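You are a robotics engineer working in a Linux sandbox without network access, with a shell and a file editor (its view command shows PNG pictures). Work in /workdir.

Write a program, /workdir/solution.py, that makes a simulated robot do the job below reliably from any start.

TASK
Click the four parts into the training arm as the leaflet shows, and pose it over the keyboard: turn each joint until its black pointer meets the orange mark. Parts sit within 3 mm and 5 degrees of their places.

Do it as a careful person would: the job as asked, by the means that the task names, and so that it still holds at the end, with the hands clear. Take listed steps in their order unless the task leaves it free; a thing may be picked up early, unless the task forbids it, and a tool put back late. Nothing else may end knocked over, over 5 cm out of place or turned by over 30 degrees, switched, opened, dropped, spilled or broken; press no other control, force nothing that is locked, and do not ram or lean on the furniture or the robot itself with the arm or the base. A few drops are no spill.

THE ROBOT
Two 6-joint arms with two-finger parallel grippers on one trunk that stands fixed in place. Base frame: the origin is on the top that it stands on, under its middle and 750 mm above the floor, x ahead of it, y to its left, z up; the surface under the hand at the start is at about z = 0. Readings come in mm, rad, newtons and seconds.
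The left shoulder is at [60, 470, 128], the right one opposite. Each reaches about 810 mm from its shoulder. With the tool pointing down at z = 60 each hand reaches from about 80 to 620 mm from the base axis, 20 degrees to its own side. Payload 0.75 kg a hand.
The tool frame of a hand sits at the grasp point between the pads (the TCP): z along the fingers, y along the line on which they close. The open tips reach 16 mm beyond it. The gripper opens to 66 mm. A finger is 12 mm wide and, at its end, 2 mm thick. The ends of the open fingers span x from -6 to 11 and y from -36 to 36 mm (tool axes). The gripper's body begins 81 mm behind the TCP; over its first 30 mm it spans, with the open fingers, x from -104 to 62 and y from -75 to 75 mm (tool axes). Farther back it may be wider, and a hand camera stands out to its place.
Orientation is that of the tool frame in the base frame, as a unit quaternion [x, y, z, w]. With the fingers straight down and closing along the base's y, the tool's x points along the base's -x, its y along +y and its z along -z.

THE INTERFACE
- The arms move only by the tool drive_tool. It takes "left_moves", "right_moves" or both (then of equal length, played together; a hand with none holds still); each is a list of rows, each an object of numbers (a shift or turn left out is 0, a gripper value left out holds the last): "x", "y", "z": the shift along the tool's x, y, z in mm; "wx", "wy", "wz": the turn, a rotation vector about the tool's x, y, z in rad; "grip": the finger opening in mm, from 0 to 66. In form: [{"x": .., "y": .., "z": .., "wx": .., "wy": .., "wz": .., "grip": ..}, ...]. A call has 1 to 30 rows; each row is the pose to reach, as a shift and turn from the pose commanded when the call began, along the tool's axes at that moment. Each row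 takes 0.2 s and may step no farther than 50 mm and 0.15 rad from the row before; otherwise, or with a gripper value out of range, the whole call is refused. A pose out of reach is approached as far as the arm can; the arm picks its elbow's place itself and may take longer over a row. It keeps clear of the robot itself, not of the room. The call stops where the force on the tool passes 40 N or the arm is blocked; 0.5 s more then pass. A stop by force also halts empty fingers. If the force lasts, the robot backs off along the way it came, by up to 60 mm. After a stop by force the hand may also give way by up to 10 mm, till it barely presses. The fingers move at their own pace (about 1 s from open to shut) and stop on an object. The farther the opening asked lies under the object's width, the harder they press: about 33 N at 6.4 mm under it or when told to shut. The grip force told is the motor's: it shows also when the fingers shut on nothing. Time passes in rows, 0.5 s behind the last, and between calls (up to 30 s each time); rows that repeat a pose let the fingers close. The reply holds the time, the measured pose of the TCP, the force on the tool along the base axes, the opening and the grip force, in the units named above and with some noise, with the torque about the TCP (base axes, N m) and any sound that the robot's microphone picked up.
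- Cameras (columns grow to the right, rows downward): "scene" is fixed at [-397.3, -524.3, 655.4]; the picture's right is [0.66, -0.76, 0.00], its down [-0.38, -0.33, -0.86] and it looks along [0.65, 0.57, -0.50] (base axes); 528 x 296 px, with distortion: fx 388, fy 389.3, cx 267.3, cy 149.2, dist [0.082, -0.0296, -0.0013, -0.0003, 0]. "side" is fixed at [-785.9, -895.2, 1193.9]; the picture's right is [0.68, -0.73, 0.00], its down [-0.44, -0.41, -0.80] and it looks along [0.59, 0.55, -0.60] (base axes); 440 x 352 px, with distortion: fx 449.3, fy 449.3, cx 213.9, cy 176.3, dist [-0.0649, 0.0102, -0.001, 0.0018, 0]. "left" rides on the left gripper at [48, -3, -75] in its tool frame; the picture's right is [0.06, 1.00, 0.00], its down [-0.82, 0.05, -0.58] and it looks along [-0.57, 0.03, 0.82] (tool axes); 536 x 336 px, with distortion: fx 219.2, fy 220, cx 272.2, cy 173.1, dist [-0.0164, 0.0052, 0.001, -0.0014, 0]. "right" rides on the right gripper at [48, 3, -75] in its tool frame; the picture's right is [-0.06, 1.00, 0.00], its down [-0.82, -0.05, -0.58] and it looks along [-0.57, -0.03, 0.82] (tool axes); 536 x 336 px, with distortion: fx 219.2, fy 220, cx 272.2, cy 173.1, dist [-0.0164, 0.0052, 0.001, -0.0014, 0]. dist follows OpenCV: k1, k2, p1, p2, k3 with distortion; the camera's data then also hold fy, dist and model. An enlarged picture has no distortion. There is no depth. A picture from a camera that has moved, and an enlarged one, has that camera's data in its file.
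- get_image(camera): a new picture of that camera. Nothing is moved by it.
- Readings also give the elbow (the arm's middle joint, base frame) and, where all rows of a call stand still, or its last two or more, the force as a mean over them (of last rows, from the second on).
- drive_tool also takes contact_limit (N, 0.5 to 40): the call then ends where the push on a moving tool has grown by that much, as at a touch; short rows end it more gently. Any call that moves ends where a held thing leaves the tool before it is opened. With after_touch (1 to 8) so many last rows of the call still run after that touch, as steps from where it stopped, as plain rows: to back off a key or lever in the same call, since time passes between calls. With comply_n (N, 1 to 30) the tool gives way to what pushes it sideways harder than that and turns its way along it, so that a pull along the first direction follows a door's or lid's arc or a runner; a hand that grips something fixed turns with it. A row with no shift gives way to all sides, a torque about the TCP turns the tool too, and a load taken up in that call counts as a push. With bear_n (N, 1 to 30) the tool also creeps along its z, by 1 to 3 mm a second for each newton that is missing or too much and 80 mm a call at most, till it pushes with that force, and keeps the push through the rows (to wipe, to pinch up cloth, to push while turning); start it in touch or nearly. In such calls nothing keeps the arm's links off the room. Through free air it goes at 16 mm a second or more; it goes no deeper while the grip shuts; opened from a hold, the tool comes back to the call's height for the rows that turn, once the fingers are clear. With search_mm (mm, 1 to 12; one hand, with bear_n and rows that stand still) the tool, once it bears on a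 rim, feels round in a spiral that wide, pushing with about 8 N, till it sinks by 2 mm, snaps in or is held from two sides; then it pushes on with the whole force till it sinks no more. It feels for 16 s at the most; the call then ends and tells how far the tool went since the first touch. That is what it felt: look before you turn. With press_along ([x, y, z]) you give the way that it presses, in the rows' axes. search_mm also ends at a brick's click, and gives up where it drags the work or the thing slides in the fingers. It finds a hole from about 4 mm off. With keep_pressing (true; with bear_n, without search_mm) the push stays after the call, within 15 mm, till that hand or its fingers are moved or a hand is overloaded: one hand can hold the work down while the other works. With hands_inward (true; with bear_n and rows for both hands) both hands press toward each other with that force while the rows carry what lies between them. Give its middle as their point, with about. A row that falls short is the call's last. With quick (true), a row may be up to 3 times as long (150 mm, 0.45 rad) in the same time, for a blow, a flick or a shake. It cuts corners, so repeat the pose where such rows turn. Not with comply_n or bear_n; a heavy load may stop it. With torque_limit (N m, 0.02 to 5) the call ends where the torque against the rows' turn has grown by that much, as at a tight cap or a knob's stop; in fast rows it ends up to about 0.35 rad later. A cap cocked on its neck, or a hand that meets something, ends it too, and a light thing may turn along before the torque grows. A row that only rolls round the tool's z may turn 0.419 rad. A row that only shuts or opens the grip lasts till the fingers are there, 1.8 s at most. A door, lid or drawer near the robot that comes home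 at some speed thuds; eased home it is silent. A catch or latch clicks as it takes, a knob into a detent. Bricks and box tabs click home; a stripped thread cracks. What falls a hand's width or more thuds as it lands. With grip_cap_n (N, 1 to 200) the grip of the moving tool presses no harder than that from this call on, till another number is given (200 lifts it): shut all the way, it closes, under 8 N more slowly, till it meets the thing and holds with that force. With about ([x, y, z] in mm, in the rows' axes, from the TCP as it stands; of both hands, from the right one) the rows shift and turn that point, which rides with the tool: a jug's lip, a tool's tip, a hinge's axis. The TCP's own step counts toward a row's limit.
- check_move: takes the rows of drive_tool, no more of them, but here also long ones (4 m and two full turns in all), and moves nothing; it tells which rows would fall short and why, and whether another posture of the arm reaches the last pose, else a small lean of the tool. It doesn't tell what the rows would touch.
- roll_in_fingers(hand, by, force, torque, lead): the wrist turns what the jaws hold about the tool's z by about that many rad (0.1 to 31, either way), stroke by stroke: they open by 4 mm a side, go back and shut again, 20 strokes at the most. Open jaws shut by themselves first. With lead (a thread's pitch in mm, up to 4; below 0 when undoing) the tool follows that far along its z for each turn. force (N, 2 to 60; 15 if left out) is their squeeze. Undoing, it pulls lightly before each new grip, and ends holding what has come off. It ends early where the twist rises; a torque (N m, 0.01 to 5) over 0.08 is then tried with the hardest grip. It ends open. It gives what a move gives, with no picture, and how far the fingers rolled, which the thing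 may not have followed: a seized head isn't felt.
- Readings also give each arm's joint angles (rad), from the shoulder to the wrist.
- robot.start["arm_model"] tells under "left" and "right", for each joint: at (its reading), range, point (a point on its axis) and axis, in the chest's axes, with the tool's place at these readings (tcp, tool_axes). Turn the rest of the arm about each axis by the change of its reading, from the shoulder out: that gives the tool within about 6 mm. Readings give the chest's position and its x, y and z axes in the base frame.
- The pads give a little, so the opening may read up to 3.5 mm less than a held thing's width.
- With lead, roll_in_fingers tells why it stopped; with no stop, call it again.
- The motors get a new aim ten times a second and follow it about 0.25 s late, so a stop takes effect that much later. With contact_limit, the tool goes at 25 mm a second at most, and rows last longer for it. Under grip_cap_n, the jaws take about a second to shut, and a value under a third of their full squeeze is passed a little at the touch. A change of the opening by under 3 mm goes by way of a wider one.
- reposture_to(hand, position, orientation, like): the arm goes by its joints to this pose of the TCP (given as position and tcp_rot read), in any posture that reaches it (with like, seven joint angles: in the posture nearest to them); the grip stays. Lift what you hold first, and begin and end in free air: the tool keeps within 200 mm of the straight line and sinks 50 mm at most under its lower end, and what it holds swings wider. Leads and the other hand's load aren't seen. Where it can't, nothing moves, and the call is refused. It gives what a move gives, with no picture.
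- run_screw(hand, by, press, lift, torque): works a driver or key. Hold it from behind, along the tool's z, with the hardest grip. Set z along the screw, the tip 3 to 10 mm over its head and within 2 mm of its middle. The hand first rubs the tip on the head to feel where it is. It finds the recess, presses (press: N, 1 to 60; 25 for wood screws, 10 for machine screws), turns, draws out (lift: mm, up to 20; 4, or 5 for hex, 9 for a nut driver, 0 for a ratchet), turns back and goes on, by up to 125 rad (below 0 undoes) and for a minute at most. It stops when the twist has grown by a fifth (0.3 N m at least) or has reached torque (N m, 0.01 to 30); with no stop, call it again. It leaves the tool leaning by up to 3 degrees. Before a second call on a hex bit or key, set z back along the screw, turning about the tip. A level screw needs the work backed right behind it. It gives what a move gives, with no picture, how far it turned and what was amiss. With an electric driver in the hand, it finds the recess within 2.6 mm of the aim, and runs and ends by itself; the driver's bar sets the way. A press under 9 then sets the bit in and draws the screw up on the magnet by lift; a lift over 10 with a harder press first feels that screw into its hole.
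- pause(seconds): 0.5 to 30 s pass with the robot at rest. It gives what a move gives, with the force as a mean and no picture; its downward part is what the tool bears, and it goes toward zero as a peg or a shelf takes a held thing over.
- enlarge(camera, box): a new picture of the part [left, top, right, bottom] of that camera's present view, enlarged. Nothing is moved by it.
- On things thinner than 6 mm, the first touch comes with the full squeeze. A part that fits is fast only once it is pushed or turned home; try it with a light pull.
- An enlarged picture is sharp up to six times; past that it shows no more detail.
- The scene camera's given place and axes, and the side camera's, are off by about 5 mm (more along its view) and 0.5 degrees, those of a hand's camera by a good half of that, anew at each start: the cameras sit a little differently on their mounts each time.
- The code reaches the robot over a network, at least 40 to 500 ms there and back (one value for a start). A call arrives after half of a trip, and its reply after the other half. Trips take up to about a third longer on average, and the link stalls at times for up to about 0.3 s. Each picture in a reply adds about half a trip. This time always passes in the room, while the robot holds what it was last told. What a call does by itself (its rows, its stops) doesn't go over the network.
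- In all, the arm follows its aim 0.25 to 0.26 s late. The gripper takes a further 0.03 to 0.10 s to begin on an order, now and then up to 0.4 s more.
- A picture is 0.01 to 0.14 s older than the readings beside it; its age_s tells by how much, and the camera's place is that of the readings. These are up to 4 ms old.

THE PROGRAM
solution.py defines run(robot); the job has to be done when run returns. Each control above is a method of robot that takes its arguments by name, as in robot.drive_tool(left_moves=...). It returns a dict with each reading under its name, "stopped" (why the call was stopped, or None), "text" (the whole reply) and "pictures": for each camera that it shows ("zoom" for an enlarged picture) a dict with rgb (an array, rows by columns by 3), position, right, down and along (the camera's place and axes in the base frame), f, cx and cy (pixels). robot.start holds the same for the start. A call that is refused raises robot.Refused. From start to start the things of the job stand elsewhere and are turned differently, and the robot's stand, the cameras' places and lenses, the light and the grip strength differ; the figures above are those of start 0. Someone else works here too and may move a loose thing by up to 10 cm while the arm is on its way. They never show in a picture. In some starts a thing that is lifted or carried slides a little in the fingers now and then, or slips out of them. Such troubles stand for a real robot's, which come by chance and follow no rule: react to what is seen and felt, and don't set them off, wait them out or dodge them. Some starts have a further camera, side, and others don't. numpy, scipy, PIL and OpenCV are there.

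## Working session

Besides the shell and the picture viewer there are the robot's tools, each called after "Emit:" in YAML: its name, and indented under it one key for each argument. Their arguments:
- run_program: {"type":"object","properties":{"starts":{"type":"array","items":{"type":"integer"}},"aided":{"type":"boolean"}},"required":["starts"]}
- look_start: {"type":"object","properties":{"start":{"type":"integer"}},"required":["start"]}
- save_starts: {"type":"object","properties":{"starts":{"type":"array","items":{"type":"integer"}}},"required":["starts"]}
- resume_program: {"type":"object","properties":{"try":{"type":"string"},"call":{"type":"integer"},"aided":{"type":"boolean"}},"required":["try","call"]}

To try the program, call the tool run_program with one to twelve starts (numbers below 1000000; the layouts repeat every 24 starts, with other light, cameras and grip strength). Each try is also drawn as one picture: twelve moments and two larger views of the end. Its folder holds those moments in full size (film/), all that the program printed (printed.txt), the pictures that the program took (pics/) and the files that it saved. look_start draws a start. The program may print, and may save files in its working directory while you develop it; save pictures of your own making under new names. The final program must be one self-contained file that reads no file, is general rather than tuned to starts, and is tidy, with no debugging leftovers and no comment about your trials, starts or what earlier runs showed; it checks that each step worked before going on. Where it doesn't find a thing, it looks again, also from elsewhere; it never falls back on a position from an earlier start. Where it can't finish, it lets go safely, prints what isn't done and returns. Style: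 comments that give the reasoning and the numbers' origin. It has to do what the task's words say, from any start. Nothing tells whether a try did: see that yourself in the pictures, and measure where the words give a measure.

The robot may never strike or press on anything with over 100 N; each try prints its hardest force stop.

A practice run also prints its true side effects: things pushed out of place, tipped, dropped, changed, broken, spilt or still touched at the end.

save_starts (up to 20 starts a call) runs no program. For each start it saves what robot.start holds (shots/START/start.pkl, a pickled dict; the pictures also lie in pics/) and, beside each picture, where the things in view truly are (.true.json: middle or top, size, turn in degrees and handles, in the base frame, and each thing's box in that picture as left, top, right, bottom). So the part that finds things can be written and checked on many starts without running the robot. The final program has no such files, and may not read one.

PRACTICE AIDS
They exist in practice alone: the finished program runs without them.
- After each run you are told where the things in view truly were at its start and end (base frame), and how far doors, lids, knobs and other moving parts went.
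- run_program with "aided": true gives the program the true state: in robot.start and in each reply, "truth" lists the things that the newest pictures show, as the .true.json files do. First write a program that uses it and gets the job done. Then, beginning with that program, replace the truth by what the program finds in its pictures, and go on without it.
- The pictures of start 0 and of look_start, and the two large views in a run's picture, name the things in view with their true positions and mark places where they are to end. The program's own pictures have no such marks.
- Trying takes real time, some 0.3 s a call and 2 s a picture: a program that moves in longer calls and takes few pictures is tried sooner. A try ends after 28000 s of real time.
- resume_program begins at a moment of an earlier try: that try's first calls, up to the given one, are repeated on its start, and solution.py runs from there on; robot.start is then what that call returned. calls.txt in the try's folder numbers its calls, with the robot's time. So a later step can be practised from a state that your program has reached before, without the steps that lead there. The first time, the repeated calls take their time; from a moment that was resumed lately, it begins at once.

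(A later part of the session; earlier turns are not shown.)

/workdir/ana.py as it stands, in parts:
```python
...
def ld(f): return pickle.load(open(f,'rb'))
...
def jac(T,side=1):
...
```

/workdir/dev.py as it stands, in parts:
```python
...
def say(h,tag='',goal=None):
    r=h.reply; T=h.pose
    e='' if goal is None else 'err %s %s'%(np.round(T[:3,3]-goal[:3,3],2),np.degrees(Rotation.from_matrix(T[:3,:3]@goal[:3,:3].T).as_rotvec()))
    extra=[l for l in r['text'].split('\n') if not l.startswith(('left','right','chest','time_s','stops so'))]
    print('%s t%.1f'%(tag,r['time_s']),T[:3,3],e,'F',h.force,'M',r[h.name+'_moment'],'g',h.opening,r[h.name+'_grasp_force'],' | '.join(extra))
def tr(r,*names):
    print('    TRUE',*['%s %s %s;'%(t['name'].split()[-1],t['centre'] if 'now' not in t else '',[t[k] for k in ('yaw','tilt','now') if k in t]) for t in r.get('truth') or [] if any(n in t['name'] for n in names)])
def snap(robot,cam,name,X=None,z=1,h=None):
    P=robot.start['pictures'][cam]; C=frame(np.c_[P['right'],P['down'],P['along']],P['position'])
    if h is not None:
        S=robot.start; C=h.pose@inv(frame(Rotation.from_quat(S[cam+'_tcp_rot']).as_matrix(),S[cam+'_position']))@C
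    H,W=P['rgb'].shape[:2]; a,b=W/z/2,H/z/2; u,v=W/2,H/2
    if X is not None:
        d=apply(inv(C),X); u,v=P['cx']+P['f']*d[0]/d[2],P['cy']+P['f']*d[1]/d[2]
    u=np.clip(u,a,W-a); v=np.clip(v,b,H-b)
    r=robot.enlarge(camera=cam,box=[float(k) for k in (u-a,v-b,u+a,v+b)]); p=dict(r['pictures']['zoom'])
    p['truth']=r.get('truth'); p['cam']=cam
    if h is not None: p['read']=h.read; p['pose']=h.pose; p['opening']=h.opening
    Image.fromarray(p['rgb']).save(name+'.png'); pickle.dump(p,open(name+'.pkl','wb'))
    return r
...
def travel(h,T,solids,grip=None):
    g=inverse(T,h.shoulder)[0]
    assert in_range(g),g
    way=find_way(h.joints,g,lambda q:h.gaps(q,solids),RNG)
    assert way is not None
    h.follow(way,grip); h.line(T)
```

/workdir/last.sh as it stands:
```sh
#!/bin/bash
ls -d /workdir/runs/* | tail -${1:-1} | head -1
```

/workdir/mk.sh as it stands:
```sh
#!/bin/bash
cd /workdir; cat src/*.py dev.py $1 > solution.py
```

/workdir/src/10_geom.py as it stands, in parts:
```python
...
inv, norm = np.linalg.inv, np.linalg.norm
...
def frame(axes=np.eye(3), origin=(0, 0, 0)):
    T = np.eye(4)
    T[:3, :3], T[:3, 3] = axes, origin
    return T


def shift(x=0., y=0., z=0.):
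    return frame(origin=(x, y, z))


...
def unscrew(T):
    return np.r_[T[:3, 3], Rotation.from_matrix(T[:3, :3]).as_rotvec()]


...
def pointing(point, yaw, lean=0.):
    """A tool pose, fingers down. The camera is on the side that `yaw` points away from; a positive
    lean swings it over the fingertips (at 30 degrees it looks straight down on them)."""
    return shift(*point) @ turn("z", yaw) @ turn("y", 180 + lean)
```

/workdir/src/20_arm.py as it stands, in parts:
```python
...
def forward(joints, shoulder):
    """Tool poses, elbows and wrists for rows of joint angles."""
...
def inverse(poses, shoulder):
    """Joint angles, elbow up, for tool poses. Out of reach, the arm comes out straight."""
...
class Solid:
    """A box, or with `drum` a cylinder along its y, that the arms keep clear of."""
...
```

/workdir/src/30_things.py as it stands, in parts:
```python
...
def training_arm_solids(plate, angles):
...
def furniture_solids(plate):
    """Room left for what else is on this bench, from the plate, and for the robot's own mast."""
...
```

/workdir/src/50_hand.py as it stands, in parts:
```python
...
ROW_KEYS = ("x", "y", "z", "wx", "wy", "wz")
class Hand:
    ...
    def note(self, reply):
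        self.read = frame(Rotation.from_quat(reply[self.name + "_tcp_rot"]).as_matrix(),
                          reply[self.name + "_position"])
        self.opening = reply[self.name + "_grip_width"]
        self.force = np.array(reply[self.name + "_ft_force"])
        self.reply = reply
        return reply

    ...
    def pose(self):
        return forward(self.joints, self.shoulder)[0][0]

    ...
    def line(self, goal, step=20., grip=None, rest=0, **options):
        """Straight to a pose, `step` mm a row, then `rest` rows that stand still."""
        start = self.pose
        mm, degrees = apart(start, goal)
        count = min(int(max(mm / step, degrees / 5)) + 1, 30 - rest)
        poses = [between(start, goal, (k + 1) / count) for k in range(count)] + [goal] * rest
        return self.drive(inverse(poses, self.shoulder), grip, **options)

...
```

View /workdir/v/a.png

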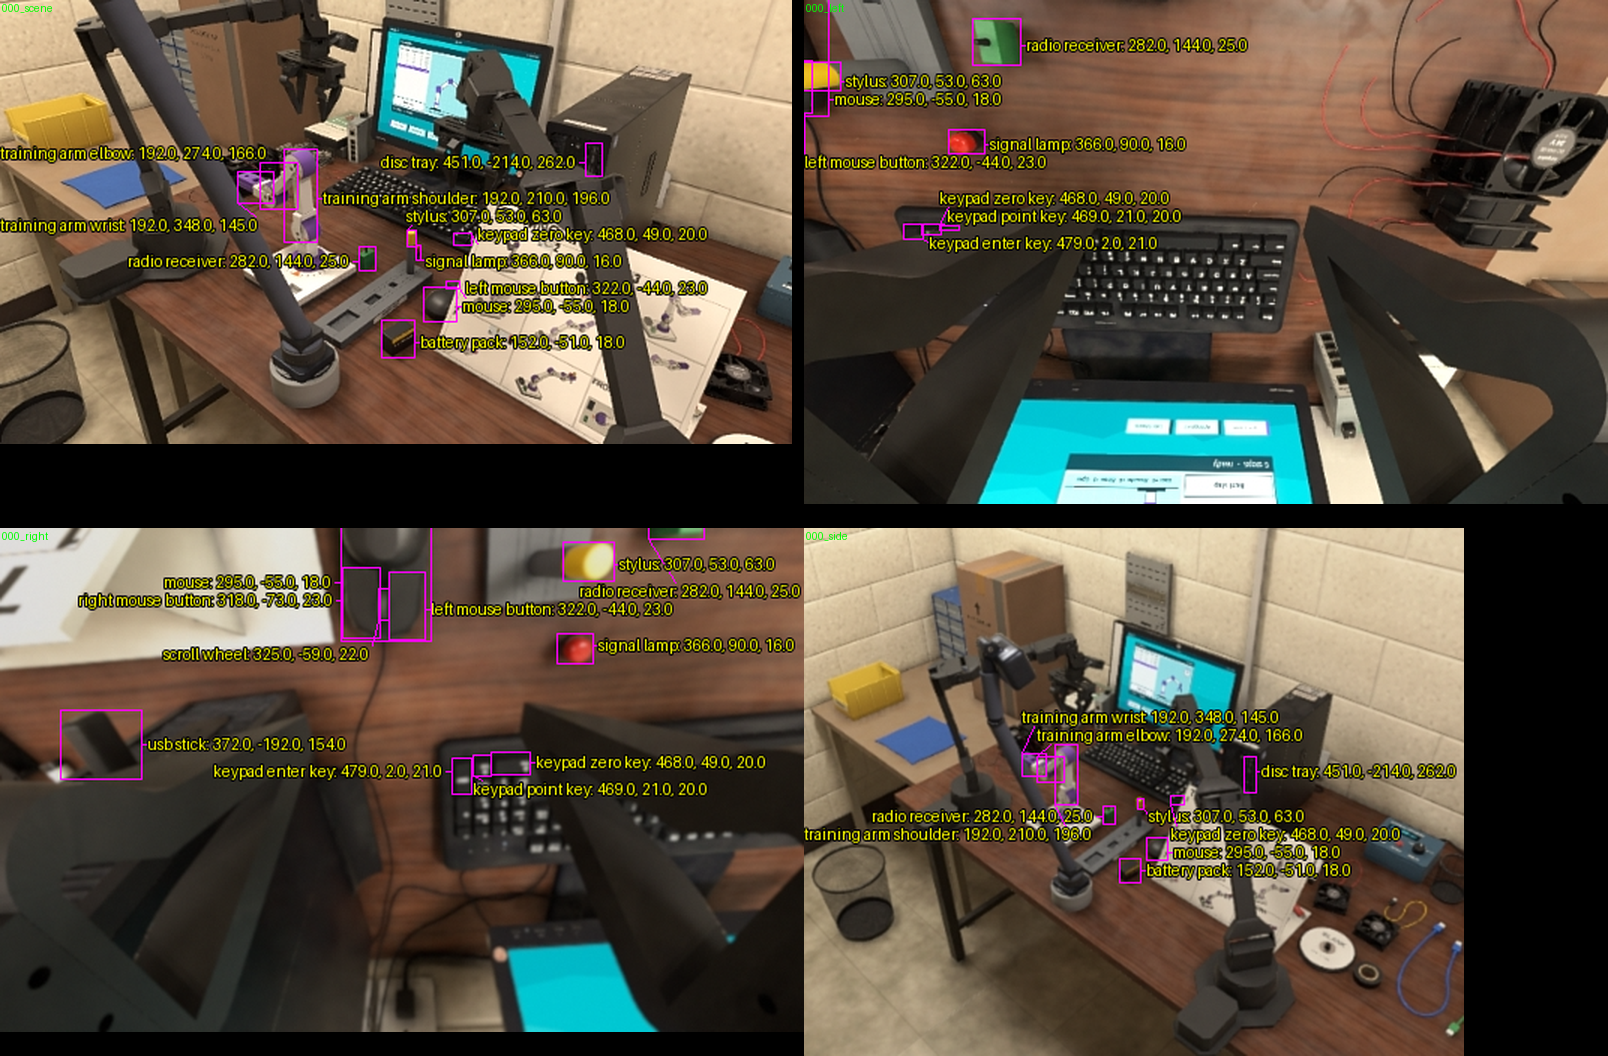

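```bash
cd /workdir && cat > e4.py <<'EOF'
def run(robot):
    L,R=Hand(robot,'left'),Hand(robot,'right')
    y0=[t for t in robot.start['truth'] if 'elbow' in t['name']]
    W=shift(170,210,0)
    sol=training_arm_solids(W,[90,0,45,-45])+furniture_solids(W)+[Solid('rack',shift(207,50),(-125,-35,0),(125,35,20)),Solid('sty',shift(307,53),(-8,-8,0),(8,8,106))]
    log=[]
    for name,T in (('near',pointing((330,380,200),180,20)),('far',pointing((330,150,220),90,20))):
        travel(L,T,sol)
        L.line(T);L.line(T)
        c=inverse(L.read,L.shoulder)[0]; c0=c.copy()
        seq=list(np.arange(1,9))+list(np.arange(7,-9,-1))+list(np.arange(-7,9))+[8,8,8,-8,-8,-8,-8,8,8,8,0,0,0]
        for s in seq:
            c1=c0+s*.008*np.array([1,1,-1,1,1,1])
            A=forward(c,L.shoulder)[0][0]
            n=int(np.abs(c1-c).max()/.02)+1
            rows=[dict(zip(ROW_KEYS,map(float,unscrew(inv(A)@B)))) for B in forward(c+np.linspace(0,1,n+1)[1:,None]*(c1-c),L.shoulder)[0]]
            r=L.note(robot.drive_tool(left_moves=rows+rows[-1:])); c=c1
            log.append((name,c-c0,inverse(L.read,L.shoulder)[0]-c0,c0,L.force,np.array(r['left_moment']),r['time_s'],r['left_joint angles'],r['stopped']))
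    pickle.dump(log,open('log.pkl','wb'))
EOF
./mk.sh e4.py; python3 -c "import matplotlib; print(matplotlib.__version__)"
```

```text
Traceback (most recent call last):
  File "<string>", line 1, in <module>
    import matplotlib; print(matplotlib.__version__)
    ^^^^^^^^^^^^^^^^^
ModuleNotFoundError: No module named 'matplotlib'
```

Emit:
run_program:
  starts: [0]
  aided: true

```text
start 0: the program ran to its end; ended at 158 s after 117 calls; force stops 0; side effects: none; picture: runs/013_start0/film.png
truly, at the start (base frame, mm): battery pack middle [152.0, -51.0, 18.0], turned -7.0 degrees; radio receiver middle [282.0, 144.0, 25.0], turned 177.0 degrees; signal lamp middle [366.0, 90.0, 16.0], turned 40.0 degrees; stylus middle [307.0, 53.0, 63.0], turned 2.0 degrees; usb stick middle [372.0, -192.0, 154.0], turned -177.0 degrees; training arm elbow middle [192.0, 274.0, 166.0], turned to 45.0 degrees (shut -75.0, open 45.0); training arm wrist middle [192.0, 348.0, 145.0], turned to -45.0 degrees (shut -75.0, open 75.0); training arm shoulder middle [192.0, 210.0, 196.0], turned to 0.0 degrees (shut -30.0, open 75.0); left mouse button middle [322.0, -44.0, 23.0], slid to -0.0 (shut 0.0, open 1.0); scroll wheel middle [325.0, -59.0, 22.0], turned to -0.0 degrees (shut 0.0, open 360.0); right mouse button middle [318.0, -73.0, 23.0], slid to -0.0 (shut 0.0, open 1.0); disc tray middle [451.0, -214.0, 262.0], slid to 0.0 (shut 0.0, open 130.0); mouse middle [295.0, -55.0, 18.0], turned -98.0 degrees; keypad point key middle [469.0, 21.0, 20.0], slid to -0.0 (shut 0.0, open 4.0); keypad enter key middle [479.0, 2.0, 21.0], slid to -0.0 (shut 0.0, open 4.0); keypad zero key middle [468.0, 49.0, 20.0], slid to -0.0 (shut 0.0, open 4.0)
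truly, at the end (base frame, mm): battery pack middle [152.0, -51.0, 18.0], turned -7.0 degrees; radio receiver middle [282.0, 144.0, 25.0], turned 177.0 degrees; signal lamp middle [366.0, 90.0, 16.0], turned 40.0 degrees; stylus middle [307.0, 53.0, 63.0], turned 2.0 degrees; training arm shoulder middle [192.0, 210.0, 196.0], turned to 0.0 degrees (shut -30.0, open 75.0); usb stick middle [372.0, -192.0, 154.0], turned -177.0 degrees; training arm elbow middle [192.0, 274.0, 166.0], turned to 45.0 degrees (shut -75.0, open 45.0); left mouse button middle [322.0, -44.0, 23.0], slid to -0.0 (shut 0.0, open 1.0); scroll wheel middle [325.0, -59.0, 22.0], turned to -0.0 degrees (shut 0.0, open 360.0); right mouse button middle [318.0, -73.0, 23.0], slid to -0.0 (shut 0.0, open 1.0); disc tray middle [451.0, -214.0, 262.0], slid to 0.0 (shut 0.0, open 130.0); training arm turret middle [192.0, 210.0, 68.0], turned to 90.0 degrees (shut -45.0, open 135.0); mouse middle [295.0, -55.0, 18.0], turned -98.0 degrees; right control key middle [466.0, 149.0, 20.0], slid to -0.0 (shut 0.0, open 4.0); menu key middle [465.0, 175.0, 20.0], slid to -0.0 (shut 0.0, open 4.0); keypad point key middle [469.0, 21.0, 20.0], slid to -0.0 (shut 0.0, open 4.0)
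truly, parts that move: training arm elbow turns from -75 (shut) to 45 (open) degrees: 45 at the start, 45 to 45 on the way, 45 at the end; training arm wrist turns from -75 (shut) to 75 (open) degrees: -45 at the start, -45 to -45 on the way, -45 at the end; training arm shoulder turns from -30 (shut) to 75 (open) degrees: 0 at the start, 0 to 0 on the way, 0 at the end; left mouse button slides from 0 (shut) to 1 (open) mm: -0 at the start, -0 to -0 on the way, -0 at the end; scroll wheel turns from 0 (shut) to 360 (open) degrees: -0 at the start, -0 to -0 on the way, -0 at the end; right mouse button slides from 0 (shut) to 1 (open) mm: -0 at the start, -0 to -0 on the way, -0 at the end; disc tray slides from 0 (shut) to 130 (open) mm: 0 at the start, 0 to 0 on the way, 0 at the end; keypad point key slides from 0 (shut) to 4 (open) mm: -0 at the start, -0 to -0 on the way, -0 at the end
```

```bash
cd /workdir && cat > a3.py <<'EOF'
from ana import *
import sys
L=ld(sys.argv[1])
np.set_printoptions(precision=1,suppress=True,linewidth=200)
for n,c,q,c0,F,M,t,ja,st in L:
    T=None
    exec(open('src/10_geom.py').read()+open('src/20_arm.py').read()) if 'forward' not in globals() else None
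    T=forward(c0+q,np.array([60,470,128.]))[0][0]
    J=jac(T)[0]; tau=J.T@np.r_[F/1000,M]
    s=np.array([1,1,-1,1,1,1])
    print(n,'%5.0f'%(c[0]*1000),' '.join('%6.1f'%v for v in (c-q)*1000*s),' | ',' '.join('%6.2f'%v for v in tau*s),st or '')
EOF
python3 a3.py runs/013_start0/log.pkl
```

```text
near     8    7.1    4.9    8.5   -1.0    7.6    5.7  |    0.03   0.13  -0.36  -0.03   0.10  -0.00 
near    16    8.9    1.0    5.2    1.1    2.6   14.2  |   -0.16   0.09  -0.84  -0.29   0.43  -0.10 
near    24   11.5    3.4    8.5   -3.2    4.1   15.5  |    0.05   0.03  -0.76  -0.08   0.44  -0.02 
near    32   13.7    1.9    7.4   -4.7    3.9   17.4  |   -0.10   0.37  -0.93  -0.19   0.34  -0.04 
near    40    7.6    3.7    7.5    1.1    3.6    6.9  |   -0.13   0.36  -1.33  -0.22   0.63  -0.01 
near    48   13.2    1.6    9.4   -2.4    6.7   15.4  |   -0.17   0.02  -0.80  -0.22   0.49   0.03 
near    56   13.2    5.1   12.4   -2.1    7.3   16.5  |   -0.46   0.56  -1.03  -0.42   0.28  -0.02 
near    64   12.9    4.8   11.7   -0.9    6.4   16.9  |    0.28   0.30  -0.76   0.01   0.31  -0.04 
near    56    5.0   -3.4    3.1   -7.0    2.9   11.0  |    0.04  -0.08   0.40   0.09  -0.19   0.01 
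near    48    2.3  -10.6   -3.0   -4.1    6.4   10.9  |    0.20  -0.12   1.05   0.32  -0.59   0.06 
near    40    6.9  -14.2   -5.3   -5.5    5.9   12.7  |    0.03   0.02   0.55   0.11  -0.34   0.00 
near    32    4.0   -8.4   -2.4  -11.1    4.6   11.6  |    0.18   0.19   0.39   0.23  -0.28   0.04 
near    24    5.5  -14.0   -5.3  -10.7    2.5   13.7  |   -0.09   0.19   0.41   0.09  -0.35   0.07 
near    16    0.8   -8.3   -1.2   -4.3    7.8    8.2  |    0.30  -0.18   1.02   0.28  -0.50  -0.01 
near     8    4.2  -12.3   -5.7   -8.4    0.8   12.6  |   -0.11   0.10   0.61   0.10  -0.39   0.08 
near     0    1.5  -12.0   -5.0   -2.3    3.9    5.0  |   -0.07  -0.40   1.18   0.07  -0.48   0.01 
near    -8    2.9   -8.6   -1.0   -2.7    9.3    9.4  |   -0.05  -0.06   1.01   0.02  -0.58   0.00 
near   -16    1.4  -10.7   -3.7   -6.8    4.8   11.1  |   -0.17   0.04   0.68  -0.01  -0.40   0.03 
near   -24    3.8  -10.7   -1.2   -8.0   10.0   10.5  |   -0.05   0.07   0.82   0.03  -0.51   0.02 
near   -32    6.4  -11.8   -3.6  -10.8    3.7   15.7  |    0.09  -0.16   0.94   0.17  -0.46   0.03 
near   -40    1.6   -9.9   -3.5  -11.1    7.3   11.3  |    0.01   0.08   0.79   0.16  -0.54   0.06 
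near   -48    2.3   -9.9   -2.0   -8.6    9.0   11.4  |    0.08   0.00   0.66   0.16  -0.40   0.04 
near   -56    6.1  -10.3   -4.1  -15.0    3.9   17.0  |    0.07  -0.04   0.93   0.16  -0.50   0.04 
near   -64   -0.4   -8.4   -3.0   -6.3    6.3    9.9  |    0.08  -0.27   0.95   0.19  -0.46   0.06 
near   -56    4.7   -0.6    4.7    3.3    9.6    4.1  |   -0.05   0.00  -0.22  -0.10   0.11  -0.02 
near   -48    8.1    1.5   12.3   -1.8   11.1    9.3  |    0.08   0.52  -1.09  -0.08   0.36  -0.02 
near   -40    9.6    4.4   16.3   -0.7   16.2   10.9  |    0.04   0.18  -1.02  -0.11   0.51  -0.04 
near   -32   11.7    2.6   15.5   -3.3   14.6   13.6  |   -0.11   0.20  -0.73  -0.16   0.31  -0.02 
near   -24    3.8    2.1   12.1    3.3    8.8    5.1  |   -0.17   0.25  -1.10  -0.16   0.52   0.02 
near   -16   10.6    5.1   16.0    2.4   13.4   12.3  |   -0.09   0.42  -1.02  -0.22   0.39  -0.06 
near    -8   12.1    3.1   14.6   -0.5   12.2   14.3  |   -0.04   0.00  -0.61  -0.19   0.36  -0.07 
near     0   18.0    2.5   13.9   -6.7    8.5   21.3  |    0.17   0.18  -0.43   0.11   0.14   0.01 
near     8   12.8    2.6   16.0   -0.9   15.4   14.8  |   -0.11   0.37  -1.07  -0.24   0.45  -0.04 
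near    16   12.5    3.2   12.4   -4.2    7.5   13.9  |    0.20   0.02  -1.01   0.06   0.63   0.05 
near    24    9.6    1.8   10.4    1.4    5.0   10.7  |    0.09   0.22  -1.00  -0.07   0.47   0.01 
near    32   11.2    6.0   15.6   -1.3   12.3   13.2  |    0.04   0.13  -0.89  -0.13   0.48  -0.03 
near    40   12.6    3.6   12.8   -2.7    7.2   13.7  |    0.08   0.25  -1.13  -0.11   0.56  -0.01 
near    48    9.8    4.4   10.4   -3.9    8.6   18.4  |    0.15   0.38  -0.67   0.01   0.20   0.01 
near    56   13.1    4.3   13.1    2.9    6.4   19.3  |   -0.08   0.39  -1.13  -0.18   0.43  -0.02 
near    64   15.2    0.8    7.3    0.2    1.4   20.4  |   -0.15   0.14  -0.55  -0.23   0.24  -0.04 
near    64   13.3    0.7    6.6    0.7    1.2   18.3  |    0.14   0.10  -0.59  -0.04   0.37  -0.05 
near    64   13.9    1.8    7.5   -0.5    3.0   19.3  |    0.04  -0.12  -0.26  -0.09   0.23  -0.08 
near    64   13.7    1.5    7.0   -0.4    2.8   19.1  |   -0.13   0.35  -0.94  -0.24   0.40  -0.02 
near   -64    4.9   -8.8   -5.7  -12.5    3.4   12.8  |   -0.17   0.20   0.11  -0.04  -0.22   0.05 
near   -64    5.4   -8.2   -5.0  -12.7    3.5   13.3  |    0.01  -0.14   0.76   0.09  -0.39   0.04 
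near   -64    5.6   -7.9   -4.4  -12.8    3.7   13.6  |    0.07  -0.08   0.70   0.18  -0.39   0.07 
near   -64    5.9   -7.7   -3.9  -12.9    3.9   13.9  |    0.02  -0.01   0.54   0.14  -0.33   0.06 
near    64    8.0    4.4   14.5    2.3    9.1   15.9  |    0.20   0.24  -0.61  -0.03   0.26  -0.04 
near    64    8.4    5.3   15.0    1.4   10.4   16.7  |    0.13   0.26  -1.08  -0.11   0.56  -0.06 
near    64    8.1    4.8   13.9    1.5    9.9   16.2  |    0.12   0.23  -0.78  -0.06   0.37  -0.00 
near     0    1.3  -11.2   -4.1   -6.6    6.8    8.3  |    0.02   0.07   0.63   0.16  -0.40   0.05 
near     0    1.7  -10.6   -3.3   -6.8    6.9    8.7  |    0.06  -0.42   1.06   0.19  -0.38   0.05 
near     0    1.9  -10.3   -2.8   -6.8    7.2    9.0  |    0.07  -0.06   0.75   0.16  -0.41   0.06 
far     8    3.9    8.7    8.6    2.8   -3.9   -3.6  |   -0.19   0.36  -0.41  -0.06   0.17   0.01 
far    16    6.2   10.4    4.0    1.0   -6.8    1.1  |   -0.31   0.11  -0.92  -0.06   0.61  -0.04 
far    24    3.8   13.8    7.1    6.4   -7.5   -1.1  |   -0.30   0.25  -1.11  -0.01   0.67  -0.03 
far    32    7.7   15.2   10.9    0.7   -1.0    3.6  |   -0.09   0.08  -0.96   0.01   0.63  -0.06 
far    40    4.1   16.7   14.8    2.0    1.3    1.4  |   -0.47   0.18  -1.09  -0.12   0.72  -0.02 
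far    48    2.8   13.1    6.7    2.9   -7.3   -6.3  |   -0.43   0.11  -1.25  -0.10   0.83  -0.02 
far    56    2.1   11.2    3.1    5.5   -8.2   -6.5  |   -0.46   0.59  -1.31  -0.13   0.65  -0.03 
far    64   -0.1   12.3    7.1    8.4   -4.9   -9.1  |   -0.28   0.29  -0.83  -0.09   0.47  -0.03 
far    56   -7.0    4.7   -1.3   -2.1  -12.8  -12.7  |    0.31   0.16  -0.09   0.20   0.00   0.02 
far    48   -4.8   -2.7   -8.9   -2.4  -12.1  -14.1  |    0.19  -0.06   0.51   0.13  -0.32   0.09 
far    40   -6.2   -5.5   -6.7   -3.1   -7.7   -8.5  |    0.26   0.12   0.96   0.07  -0.78   0.05 
far    32   -5.0   -6.3   -8.2   -2.0  -11.6  -10.6  |    0.28  -0.24   1.20   0.06  -0.72   0.04 
far    24   -3.7   -6.1   -7.5   -4.9  -11.4   -9.8  |    0.34  -0.07   1.36   0.05  -0.93   0.05 
far    16   -5.4   -5.4   -7.2   -1.0  -11.1  -11.6  |   -0.18   0.33   0.72  -0.15  -0.63  -0.01 
far     8   -2.9   -8.7  -12.9   -4.7  -17.7  -12.5  |    0.33   0.18   0.82   0.09  -0.66   0.03 
far     0   -3.7   -6.0  -11.4   -5.8  -14.6   -7.2  |    0.38   0.35   0.78   0.14  -0.71   0.04 
far    -8   -3.4   -6.8  -12.6   -4.8  -13.4   -8.2  |    0.51   0.06   0.97   0.14  -0.73   0.01 
far   -16   -3.4   -9.8  -15.0   -7.7  -14.9  -10.1  |    0.13   0.02   1.15  -0.03  -0.79   0.02 
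far   -24   -2.3   -6.0   -8.5   -7.8   -9.2   -2.8  |    0.51   0.03   1.28   0.10  -0.93   0.03 
far   -32   -6.0   -3.8   -5.2   -1.8   -7.1   -7.9  |    0.46  -0.12   1.07   0.13  -0.66   0.06 
far   -40   -1.9   -2.6   -5.4   -8.1   -7.2   -6.5  |    0.04  -0.13   1.19  -0.10  -0.71   0.04 
far   -48   -4.0   -3.0   -4.9   -2.3   -7.0  -12.9  |    0.08   0.39   0.47   0.03  -0.49   0.04 
far   -56   -0.7   -1.5   -3.0   -8.2   -7.8   -1.2  |    0.42   0.06   0.50   0.16  -0.39   0.04 
far   -64   -4.4   -6.3   -8.9   -2.4  -12.2   -9.5  |    0.49   0.08   1.06   0.16  -0.75   0.08 
far   -56    3.3    2.9    0.5   -2.1   -2.2   -3.5  |    0.06  -0.25   0.52  -0.09  -0.24  -0.03 
far   -48    6.9   11.5    9.4   -2.0   -5.2    3.4  |    0.01   0.09  -0.69   0.03   0.41  -0.05 
far   -40    3.7   13.5    5.0    1.1  -10.0   -5.9  |   -0.20   0.12  -1.10   0.01   0.70  -0.04 
far   -32    5.0   11.0    2.3    2.3   -8.1   -3.7  |   -0.25   0.40  -1.21   0.01   0.62  -0.06 
far   -24    2.7   14.1    9.3    4.1   -7.2   -4.3  |    0.09   0.18  -1.16   0.16   0.68  -0.03 
far   -16    4.5   14.5    9.0    2.9   -7.3   -0.9  |   -0.28   0.07  -0.60  -0.09   0.47  -0.01 
far    -8    5.4   16.4   11.2    4.4   -5.1   -2.4  |   -0.50   0.09  -1.14  -0.15   0.77  -0.05 
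far     0    7.7   17.2   10.4   -1.5   -3.3    3.6  |   -0.46   0.43  -1.21  -0.07   0.66  -0.07 
far     8    6.1   16.1   10.1    0.0   -2.7    2.6  |   -0.54   0.49  -1.40  -0.10   0.76  -0.02 
far    16    2.9   14.3    7.1    6.2   -7.2   -5.8  |   -0.25   0.22  -1.22   0.01   0.75  -0.03 
far    24    7.9   16.2    7.8   -2.1   -4.1   -0.1  |    0.12  -0.06  -0.52   0.09   0.40  -0.02 
far    32    6.3   16.8   11.8    3.7    1.3   -1.4  |   -0.31   0.19  -1.04  -0.08   0.66  -0.06 
far    40    5.9   14.3    7.4    1.4   -5.4    1.8  |   -0.51  -0.16  -0.40  -0.24   0.38  -0.05 
far    48    3.8   12.7    5.7    4.1   -7.5   -1.1  |   -0.04   0.23  -0.84   0.00   0.44  -0.04 
far    56    5.5   16.3    9.4   -1.1   -3.2    0.1  |    0.16   0.06  -0.96   0.11   0.66  -0.04 
far    64    4.3   13.0    6.9    1.4   -3.7   -0.9  |   -0.01   0.11  -0.98   0.02   0.62  -0.05 
far    64    4.0   12.5    5.9    1.4   -4.2   -1.1  |   -0.30   0.11  -0.83  -0.09   0.55  -0.03 
far    64    4.8   13.7    7.2   -0.5   -1.8   -0.3  |   -0.29   0.26  -0.84  -0.09   0.45  -0.01 
far    64    4.6   13.0    5.9   -0.5   -2.4   -0.3  |    0.26   0.49  -1.14   0.21   0.58   0.00 
far   -64    0.9   -4.2   -8.6  -10.3   -9.6   -1.3  |    0.52  -0.25   1.19   0.11  -0.72   0.02 
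far   -64    0.7   -3.8   -8.0   -8.1   -9.6   -2.0  |    0.03  -0.15   0.62  -0.02  -0.35   0.04 
far   -64    0.9   -3.6   -7.8   -8.2   -9.5   -1.8  |    0.38   0.04   0.76   0.10  -0.59   0.04 
far   -64    0.9   -3.1   -7.2   -8.2   -9.4   -1.8  |    0.02   0.10   0.33  -0.01  -0.28   0.03 
far    64    7.4   13.9   11.6    0.7   -1.4    1.7  |   -0.39   0.53  -1.38  -0.08   0.72  -0.03 
far    64    7.1   15.8   13.8    1.3    2.8    0.8  |   -0.27   0.26  -1.00  -0.06   0.56  -0.02 
far    64    6.9   15.6   13.2    1.4    2.4    0.7  |   -0.40   0.21  -0.78  -0.14   0.42  -0.04 
far     0    0.3   -6.6   -5.8   -6.1   -5.6   -5.1  |    0.48  -0.32   1.36   0.11  -0.80   0.04 
far     0    0.7   -6.1   -5.2   -6.1   -5.4   -4.8  |    0.37   0.03   0.95   0.07  -0.70   0.02 
far     0    0.7   -5.7   -4.6   -6.1   -5.3   -4.8  |    0.19  -0.14   1.02  -0.01  -0.64   0.03 
```

```bash
cd /workdir && cat > a3.py <<'EOF'
from ana import *
import sys
exec(open('src/10_geom.py').read()+open('src/20_arm.py').read())
L=ld(sys.argv[1])
S=np.array([60,470,128.])
for n,c,q,c0,F,M,t,ja,st in L[:56]:
    T=forward(c0+q,S)[0][0];C=forward(c0+c,S)[0][0]
    s=np.array([1,1,-1,1,1,1]); ja=np.array(ja)[[0,1,3,4,5,6]]*[-1,1,1,-1,1,-1]
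    p=lambda v:' '.join('%6.1f'%x for x in v)
    print(n,'%5.0f'%(c[0]*1000),p(C[:3,3]-T[:3,3]),'|',p(Rot.from_matrix(C[:3,:3]@T[:3,:3].T).as_rotvec()*1000),'|',p((c+c0-ja)*1000*s),'|',p((q+c0-ja)*1000))
EOF
python3 a3.py runs/013_start0/log.pkl
```

```text
near     8    1.3    1.5    1.2 |    2.7    4.0    3.0 |    7.4    2.5    8.8   -2.6   11.0    4.9 |    0.3   -2.4   -0.4   -1.6    3.4   -0.8
near    16    1.5    2.3    1.4 |    5.0   -1.6   -4.2 |    8.4   -1.5    4.8   -0.6    3.0   12.9 |   -0.5   -2.5    0.3   -1.7    0.4   -1.3
near    24    2.0    2.1    1.7 |    1.7    0.8   -2.1 |   10.4    3.5    8.8   -2.6    8.0   15.9 |   -1.1    0.1   -0.3    0.6    3.9    0.4
near    32    1.7    2.6    1.7 |    0.7    1.1   -1.6 |   13.4    0.5    8.8   -4.6    7.0   16.9 |   -0.2   -1.4   -1.4    0.1    3.1   -0.5
near    40    1.8    1.9    1.4 |    3.1   -0.2    1.6 |    7.4    3.5    9.8    1.4    8.0    6.9 |   -0.2   -0.2   -2.4    0.4    4.4   -0.0
near    48    1.7    3.0    2.4 |    2.2    0.8    0.2 |   13.4    0.5   10.8   -2.6    9.0   14.9 |    0.2   -1.1   -1.4   -0.2    2.3   -0.4
near    56    2.4    2.8    2.4 |    3.2    2.0   -0.7 |   13.4    3.5   12.8   -1.6   10.0   17.9 |    0.2   -1.6   -0.4    0.5    2.7    1.4
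near    64    2.4    2.9    2.3 |    4.1    1.4   -1.7 |   12.4    2.5   12.8   -2.6    9.0   16.9 |   -0.4   -2.3   -1.2   -1.6    2.6    0.1
near    56   -0.3    0.3    1.6 |   -4.4    0.1   -4.0 |    4.4   -5.5    4.8   -8.6    6.0   10.9 |   -0.6   -2.1   -1.8   -1.5    3.1   -0.1
near    48   -2.6    1.0    1.5 |   -0.8    1.1   -6.3 |    3.4  -13.5   -3.2   -4.6    9.0   11.9 |    1.2   -2.9    0.2   -0.4    2.6    1.0
near    40   -3.0    2.4    1.7 |   -2.2   -0.0   -3.3 |    4.4  -15.5   -4.2   -2.6    8.0    6.9 |   -2.5   -1.3   -1.1    3.0    2.1   -5.8
near    32   -2.4    0.1    0.9 |   -6.9    3.5   -4.8 |    3.4   -9.5   -2.2  -10.6    7.0    9.9 |   -0.6   -1.0   -0.3    0.5    2.4   -1.7
near    24   -2.8    0.8    1.6 |   -7.8   -1.1   -5.7 |    5.4  -14.5   -5.2  -11.6    6.0   13.9 |   -0.1   -0.5   -0.1   -0.8    3.6    0.2
near    16   -2.4    0.5    1.3 |   -0.9    2.4   -5.1 |   -0.6  -10.5   -2.2   -3.6   10.0    7.9 |   -1.4   -2.2    0.9    0.7    2.2   -0.3
near     8   -2.4    0.7    1.2 |   -5.8   -1.8   -6.6 |    1.4  -14.5   -5.2   -6.6    4.0    9.9 |   -2.8   -2.2   -0.5    1.8    3.2   -2.7
near     0   -2.5    1.2    1.3 |   -1.6   -2.0   -2.3 |    0.4  -12.5   -4.2   -2.6    6.0    1.9 |   -1.1   -0.5   -0.8   -0.3    2.1   -3.1
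near    -8   -2.3    1.5    1.4 |    1.5    2.4   -4.2 |    1.4   -9.5   -0.2   -1.6   12.0    7.9 |   -1.5   -0.8   -0.8    1.1    2.7   -1.4
near   -16   -2.6    0.4    1.2 |   -3.3    0.6   -7.5 |    0.4  -12.5   -3.2   -5.6    8.0    8.9 |   -1.0   -1.8   -0.6    1.3    3.2   -2.1
near   -24   -2.8    1.1    1.7 |   -3.2    3.4   -3.8 |    3.4  -13.5   -2.2   -8.6   12.0    9.9 |   -0.4   -2.7    0.9   -0.6    2.0   -0.6
near   -32   -2.3    1.0    1.5 |   -6.1   -0.0   -6.5 |    5.4  -14.5   -5.2  -11.6    6.0   13.9 |   -1.0   -2.7    1.6   -0.8    2.3   -1.8
near   -40   -3.2   -0.0    0.7 |   -5.4    5.0   -6.8 |    1.4  -10.5   -2.2  -10.6   10.0   10.9 |   -0.2   -0.6   -1.3    0.6    2.7   -0.3
near   -48   -2.9    0.6    1.2 |   -2.9    3.9   -6.4 |    1.4  -11.5   -2.2   -8.6   12.0    7.9 |   -0.8   -1.6    0.2   -0.0    3.0   -3.5
near   -56   -2.6    0.3    0.8 |   -8.2    3.4   -7.5 |    5.4  -12.5   -4.2  -14.6    6.0   13.9 |   -0.7   -2.2    0.0    0.5    2.1   -3.1
near   -64   -2.7    0.1    0.7 |   -1.5    2.6   -8.2 |   -0.6   -9.5   -4.2   -6.6    9.0    9.9 |   -0.2   -1.1    1.2   -0.3    2.7    0.0
near   -56    0.2    2.1    1.3 |    6.4    1.8    1.4 |    5.4   -1.5    5.8    1.4   11.0    5.9 |    0.7   -0.9   -1.1   -1.9    1.5    1.9
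near   -48    1.5    1.5    3.3 |    1.9    0.3    0.7 |    6.4   -0.5   11.8   -1.6   14.0    7.9 |   -1.6   -2.0    0.5    0.3    2.9   -1.4
near   -40    1.9    2.1    3.6 |    5.3    3.2    1.3 |    7.4    3.5   16.8   -0.6   19.0    8.9 |   -2.2   -0.9   -0.5    0.1    2.8   -2.0
near   -32    1.8    2.2    3.9 |    2.7    2.1    1.1 |   12.4    1.5   15.8   -6.6   16.0   13.9 |    0.7   -1.1   -0.4   -3.2    1.5    0.3
near   -24    1.8    1.1    3.3 |    4.3   -2.8   -0.3 |    3.4    0.5   11.8    1.4   10.0    3.9 |   -0.4   -1.5    0.3   -1.9    1.2   -1.1
near   -16    2.6    2.7    3.6 |    7.5    0.7    0.5 |   11.4    3.5   14.8    1.4   15.0   11.9 |    0.8   -1.6    1.1   -0.9    1.7   -0.4
near    -8    2.2    2.7    3.6 |    4.8    0.4    0.4 |   10.4    0.5   13.8    0.4   14.0   11.9 |   -1.6   -2.6    0.8    0.9    1.8   -2.4
near     0    2.7    3.1    3.6 |   -0.0   -0.0   -0.0 |   16.4    0.5   12.8   -5.6   10.0   19.9 |   -1.6   -2.0    1.1    1.1    1.5   -1.4
near     8    1.9    3.1    4.1 |    5.0    2.0    1.4 |   12.4    2.5   17.8   -1.6   18.0   14.9 |   -0.3   -0.1   -1.8   -0.6    2.6    0.1
near    16    2.2    2.1    2.9 |    0.1    0.3    1.1 |   11.4    2.5   13.8   -5.6   10.0   14.9 |   -1.1   -0.6   -1.5   -1.3    2.5    1.0
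near    24    2.3    2.3    2.9 |    3.4   -3.5    0.1 |    9.4    1.5   10.8    2.4    8.0    9.9 |   -0.1   -0.3   -0.5    1.0    3.0   -0.8
near    32    2.3    2.4    3.1 |    4.3    3.3    1.1 |   10.4    4.5   15.8   -1.6   14.0   10.9 |   -0.8   -1.5   -0.2   -0.3    1.7   -2.3
near    40    2.4    2.5    3.0 |    1.2   -0.2    1.2 |   14.4    3.5   14.8   -5.6   11.0   15.9 |    1.9   -0.1   -2.0   -2.9    3.8    2.2
near    48    1.4    1.8    1.8 |    3.2    5.0   -5.5 |   10.4    2.5   10.8   -4.6   11.0   16.9 |    0.7   -1.9   -0.4   -0.7    2.4   -1.5
near    56    3.0    3.5    3.1 |    7.7   -1.8   -4.2 |   11.4    1.5   12.8    1.4    8.0   17.9 |   -1.7   -2.8    0.2   -1.5    1.6   -1.3
near    64    2.3    3.8    2.2 |    4.5   -2.8   -3.9 |   14.4    1.5    8.8    0.4    6.0   18.9 |   -0.8    0.7   -1.5    0.2    4.6   -1.4
near    64    2.1    3.4    2.0 |    4.5   -2.8   -3.9 |   12.4    1.5    6.8    0.4    6.0   16.9 |   -0.9    0.8   -0.3   -0.3    4.8   -1.4
near    64    2.0    3.4    1.9 |    4.4   -0.5   -3.8 |   12.4    1.5    6.8    0.4    6.0   16.9 |   -1.4   -0.3    0.7    0.9    3.0   -2.4
near    64    1.9    3.4    1.8 |    4.4   -0.5   -3.8 |   12.4   -0.5    6.8    0.4    6.0   16.9 |   -1.3   -2.0    0.1    0.8    3.2   -2.2
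near   -64   -2.7    0.5   -0.1 |   -6.2    4.8   -5.1 |    3.4   -9.5   -5.2  -11.6    7.0   10.9 |   -1.5   -0.7   -0.5    0.9    3.6   -1.9
near   -64   -2.5    0.5   -0.0 |   -6.2    4.8   -5.1 |    3.4   -9.5   -4.2  -11.6    7.0   10.9 |   -2.0   -1.3   -0.8    1.1    3.5   -2.4
near   -64   -2.4    0.5    0.1 |   -6.2    4.8   -5.1 |    3.4   -9.5   -4.2  -11.6    7.0   10.9 |   -2.2   -1.5   -0.3    1.2    3.3   -2.7
near   -64   -2.3    0.5    0.2 |   -6.2    4.8   -5.1 |    3.4   -9.5   -4.2  -11.6    7.0   10.9 |   -2.4   -1.8    0.2    1.3    3.1   -3.0
near    64    2.4    2.1    3.4 |    6.7   -0.4   -5.5 |    9.4    2.5   15.8    2.4   13.0   16.9 |    1.4   -1.9   -1.3    0.1    3.9    1.0
near    64    2.3    2.1    3.2 |    6.7    1.5   -5.3 |    9.4    2.5   15.8    0.4   13.0   16.9 |    1.0   -2.8   -0.8   -0.9    2.6    0.3
near    64    2.1    2.1    3.0 |    6.7    1.5   -5.3 |    9.4    2.5   13.8    0.4   13.0   15.9 |    1.3   -2.2    0.0   -1.1    3.1   -0.3
near     0   -3.1    0.6    1.1 |   -3.3    2.3   -4.6 |    0.4  -12.5   -4.2   -7.6   10.0    6.9 |   -0.9   -1.3    0.1   -0.9    3.2   -1.3
near     0   -2.9    0.6    1.2 |   -3.3    2.3   -4.6 |    0.4  -12.5   -2.2   -7.6   10.0    6.9 |   -1.3   -1.9   -1.2   -0.8    3.1   -1.8
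near     0   -2.8    0.6    1.3 |   -3.3    2.3   -4.6 |    0.4  -12.5   -2.2   -7.6   10.0    6.9 |   -1.5   -2.2   -0.6   -0.7    2.8   -2.0
far     8    4.1   -0.8   -0.6 |   -0.4   -3.5    8.1 |    4.5    6.8    8.6    3.7   -3.0   -4.4 |    0.6   -1.8    0.1    0.9    0.9   -0.8
far    16    4.4   -0.2   -2.7 |    0.6   -1.3    6.7 |    5.5    7.8    4.6    2.7   -7.0   -2.4 |   -0.7   -2.6   -0.6    1.7   -0.1   -3.6
far    24    5.1   -0.7   -3.3 |    4.4   -4.5    6.2 |    4.5   12.8    9.6    5.7   -4.0   -2.4 |    0.6   -0.9   -2.5   -0.7    3.6   -1.4
```

```bash
cd /workdir && cat > e5.py <<'EOF'
def run(robot):
    print(robot.start.keys())
    L=Hand(robot,'left')
    L.offsets=np.radians([0.38,0.06,0.65,-0.46,0.5,-0.41])
    say(L,'start')
    L.line(shift(-4,0,0)@L.pose); say(L,'moved')
    tr(snap(robot,'left','b1',None,1,L),'battery')
    down=list(map(float,L.read[:3,:3].T@[0,0,-1]))
    r=L.note(robot.drive_tool(left_moves=[{}]*3,bear_n=15,search_mm=5,press_along=down)); say(L,'search'); print(r['text'])
    tr(snap(robot,'left','b2',None,1,L),'battery')
    r=L.note(robot.drive_tool(left_moves=[{}]*8,bear_n=25,press_along=down)); say(L,'bear')
    tr(snap(robot,'left','b3',None,1,L),'battery')
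    r=L.note(robot.pause(seconds=1)); say(L,'pause')
    L.line(shift(z=20)@L.pose); say(L,'pull')
    tr(snap(robot,'left','b4',None,1,L),'battery')
    L.line(shift(z=20)@L.pose); say(L,'pull')
    tr(snap(robot,'left','b5',None,1,L),'battery')
    print('\n'*3000)
EOF
./mk.sh e5.py
```

```text
(no output)
```

Emit:
resume_program:
  try: "012_start0"
  call: 32
  aided: true

```text
start 0: the program crashed; ended at 49 s after 1 calls; force stops 0; side effects: arm battery is still touched; picture: runs/014_start0/film.png
truly, at the start (base frame, mm): battery pack middle [152.0, -51.0, 18.0], turned -7.0 degrees; radio receiver middle [282.0, 144.0, 25.0], turned 177.0 degrees; signal lamp middle [366.0, 90.0, 16.0], turned 40.0 degrees; stylus middle [307.0, 53.0, 63.0], turned 2.0 degrees; usb stick middle [372.0, -192.0, 154.0], turned -177.0 degrees; training arm elbow middle [192.0, 274.0, 166.0], turned to 45.0 degrees (shut -75.0, open 45.0); training arm wrist middle [192.0, 348.0, 145.0], turned to -45.0 degrees (shut -75.0, open 75.0); training arm shoulder middle [192.0, 210.0, 196.0], turned to 0.0 degrees (shut -30.0, open 75.0); left mouse button middle [322.0, -44.0, 23.0], slid to -0.0 (shut 0.0, open 1.0); scroll wheel middle [325.0, -59.0, 22.0], turned to -0.0 degrees (shut 0.0, open 360.0); right mouse button middle [318.0, -73.0, 23.0], slid to -0.0 (shut 0.0, open 1.0); disc tray middle [451.0, -214.0, 262.0], slid to 0.0 (shut 0.0, open 130.0); mouse middle [295.0, -55.0, 18.0], turned -98.0 degrees; keypad point key middle [469.0, 21.0, 20.0], slid to -0.0 (shut 0.0, open 4.0); keypad enter key middle [479.0, 2.0, 21.0], slid to -0.0 (shut 0.0, open 4.0); keypad zero key middle [468.0, 49.0, 20.0], slid to -0.0 (shut 0.0, open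 4.0)
truly, at the end (base frame, mm): battery pack middle [120.0, 246.0, 51.0], turned 90.0 degrees; radio receiver middle [282.0, 144.0, 25.0], turned 177.0 degrees; signal lamp middle [366.0, 90.0, 16.0], turned 40.0 degrees; stylus middle [307.0, 53.0, 63.0], turned 2.0 degrees; training arm middle [170.0, 210.0, 13.0], turned -90.0 degrees; training arm turret middle [192.0, 210.0, 68.0], turned to 90.0 degrees (shut -45.0, open 135.0); training arm elbow middle [192.0, 274.0, 166.0], turned to 45.0 degrees (shut -75.0, open 45.0); training arm wrist middle [192.0, 348.0, 145.0], turned to -45.0 degrees (shut -75.0, open 75.0); training arm shoulder middle [192.0, 210.0, 196.0], turned to 0.1 degrees (shut -30.0, open 75.0); arm kit rack middle [207.0, 50.0, 40.0], turned 2.0 degrees; training arm leaflet middle [265.0, -285.0, 115.0], turned -90.0 degrees; eject button middle [388.0, -222.0, 255.0], slid to -0.0 (shut 0.0, open 1.0); fan lead middle [285.0, 512.0, 20.0]; fan lead middle [328.0, 488.0, 19.0]; usb stick middle [330.0, -441.0, 8.0], turned -22.0 degrees; fan lead middle [324.0, 506.0, 6.0]
truly, parts that move: training arm elbow turns from -75 (shut) to 45 (open) degrees: 45 at the start, 45 to 45 on the way, 45 at the end; training arm wrist turns from -75 (shut) to 75 (open) degrees: -45 at the start, -45 to -45 on the way, -45 at the end; training arm shoulder turns from -30 (shut) to 75 (open) degrees: 0 at the start, 0 to 0.1 on the way, 0.1 at the end; left mouse button slides from 0 (shut) to 1 (open) mm: -0 at the start, -0 to -0 on the way, -0 at the end; scroll wheel turns from 0 (shut) to 360 (open) degrees: -0 at the start, -0 to -0 on the way, -0 at the end; right mouse button slides from 0 (shut) to 1 (open) mm: -0 at the start, -0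 to -0 on the way, -0 at the end; disc tray slides from 0 (shut) to 130 (open) mm: 0 at the start, 0 to 0 on the way, 0 at the end; keypad point key slides from 0 (shut) to 4 (open) mm: -0 at the start, -0 to -0 on the way, -0 at the end
dict_keys(['stopped', 'text', 'time_s', 'left_position', 'left_tcp_rot', 'left_ft_force', 'left_moment', 'left_grip_width', 'left_grasp_force', 'left_joint angles', 'left_elbow', 'right_position', 'right_tcp_rot', 'right_ft_force', 'right_moment', 'right_grip_width', 'right_grasp_force', 'right_joint angles', 'right_elbow', "left joints allow a turn about the tool's z of", 'chest position', 'chest axes', 'truth', 'pictures', 'arm_model'])
start t47.8 [114.5 247.4  64. ]  F [-0.7  1.3 -1.5] M [-0.02, -0.03, 0.01] g 49.2 32.6 
moved t48.8 [111.4 246.5  64.6]  F [ 1.5  1.3 -2.1] M [0.01, 0.05, -0.08] g 49.2 33.4 
Traceback (most recent call last):
  File "solution.py", line 357, in run
    tr(snap(robot,'left','b1',None,1,L),'battery')
       ~~~~^^^^^^^^^^^^^^^^^^^^^^^^^^^^
  File "solution.py", line 332, in snap
    P=robot.start['pictures'][cam]; C=frame(np.c_[P['right'],P['down'],P['along']],P['position'])
      ~~~~~~~~~~~~~~~~~~~~~~~^^^^^
KeyError: 'left'
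```

```bash
cd /workdir && grep . $(./last.sh)/printed.txt
```

```text
dict_keys(['stopped', 'text', 'time_s', 'left_position', 'left_tcp_rot', 'left_ft_force', 'left_moment', 'left_grip_width', 'left_grasp_force', 'left_joint angles', 'left_elbow', 'right_position', 'right_tcp_rot', 'right_ft_force', 'right_moment', 'right_grip_width', 'right_grasp_force', 'right_joint angles', 'right_elbow', "left joints allow a turn about the tool's z of", 'chest position', 'chest axes', 'truth', 'pictures', 'arm_model'])
start t47.8 [114.5 247.4  64. ]  F [-0.7  1.3 -1.5] M [-0.02, -0.03, 0.01] g 49.2 32.6 
moved t48.8 [111.4 246.5  64.6]  F [ 1.5  1.3 -2.1] M [0.01, 0.05, -0.08] g 49.2 33.4 
Traceback (most recent call last):
  File "solution.py", line 357, in run
    tr(snap(robot,'left','b1',None,1,L),'battery')
       ~~~~^^^^^^^^^^^^^^^^^^^^^^^^^^^^
  File "solution.py", line 332, in snap
    P=robot.start['pictures'][cam]; C=frame(np.c_[P['right'],P['down'],P['along']],P['position'])
      ~~~~~~~~~~~~~~~~~~~~~~~^^^^^
KeyError: 'left'
```

```bash
cd /workdir && python3 - <<'EOF'
s=open('dev.py').read()
s=s.replace("""    P=robot.start['pictures'][cam]; C=frame(np.c_[P['right'],P['down'],P['along']],P['position'])
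    if h is not None:
        S=robot.start; C=h.pose@inv(frame(Rotation.from_quat(S[cam+'_tcp_rot']).as_matrix(),S[cam+'_position']))@C
""","""    if cam not in CAMS:
        P=robot.get_image(camera=cam)['pictures'][cam]; C=frame(np.c_[P['right'],P['down'],P['along']],P['position'])
        CAMS[cam]=P,(C if h is None else inv(h.read)@C)
    P,C=CAMS[cam]
    if h is not None: C=h.pose@C
""").replace("def snap(","CAMS={}\ndef snap(")
open('dev.py','w').write(s)
EOF
sed -i '/start.keys/d' e5.py; ./mk.sh e5.py
```

```text
(no output)
```

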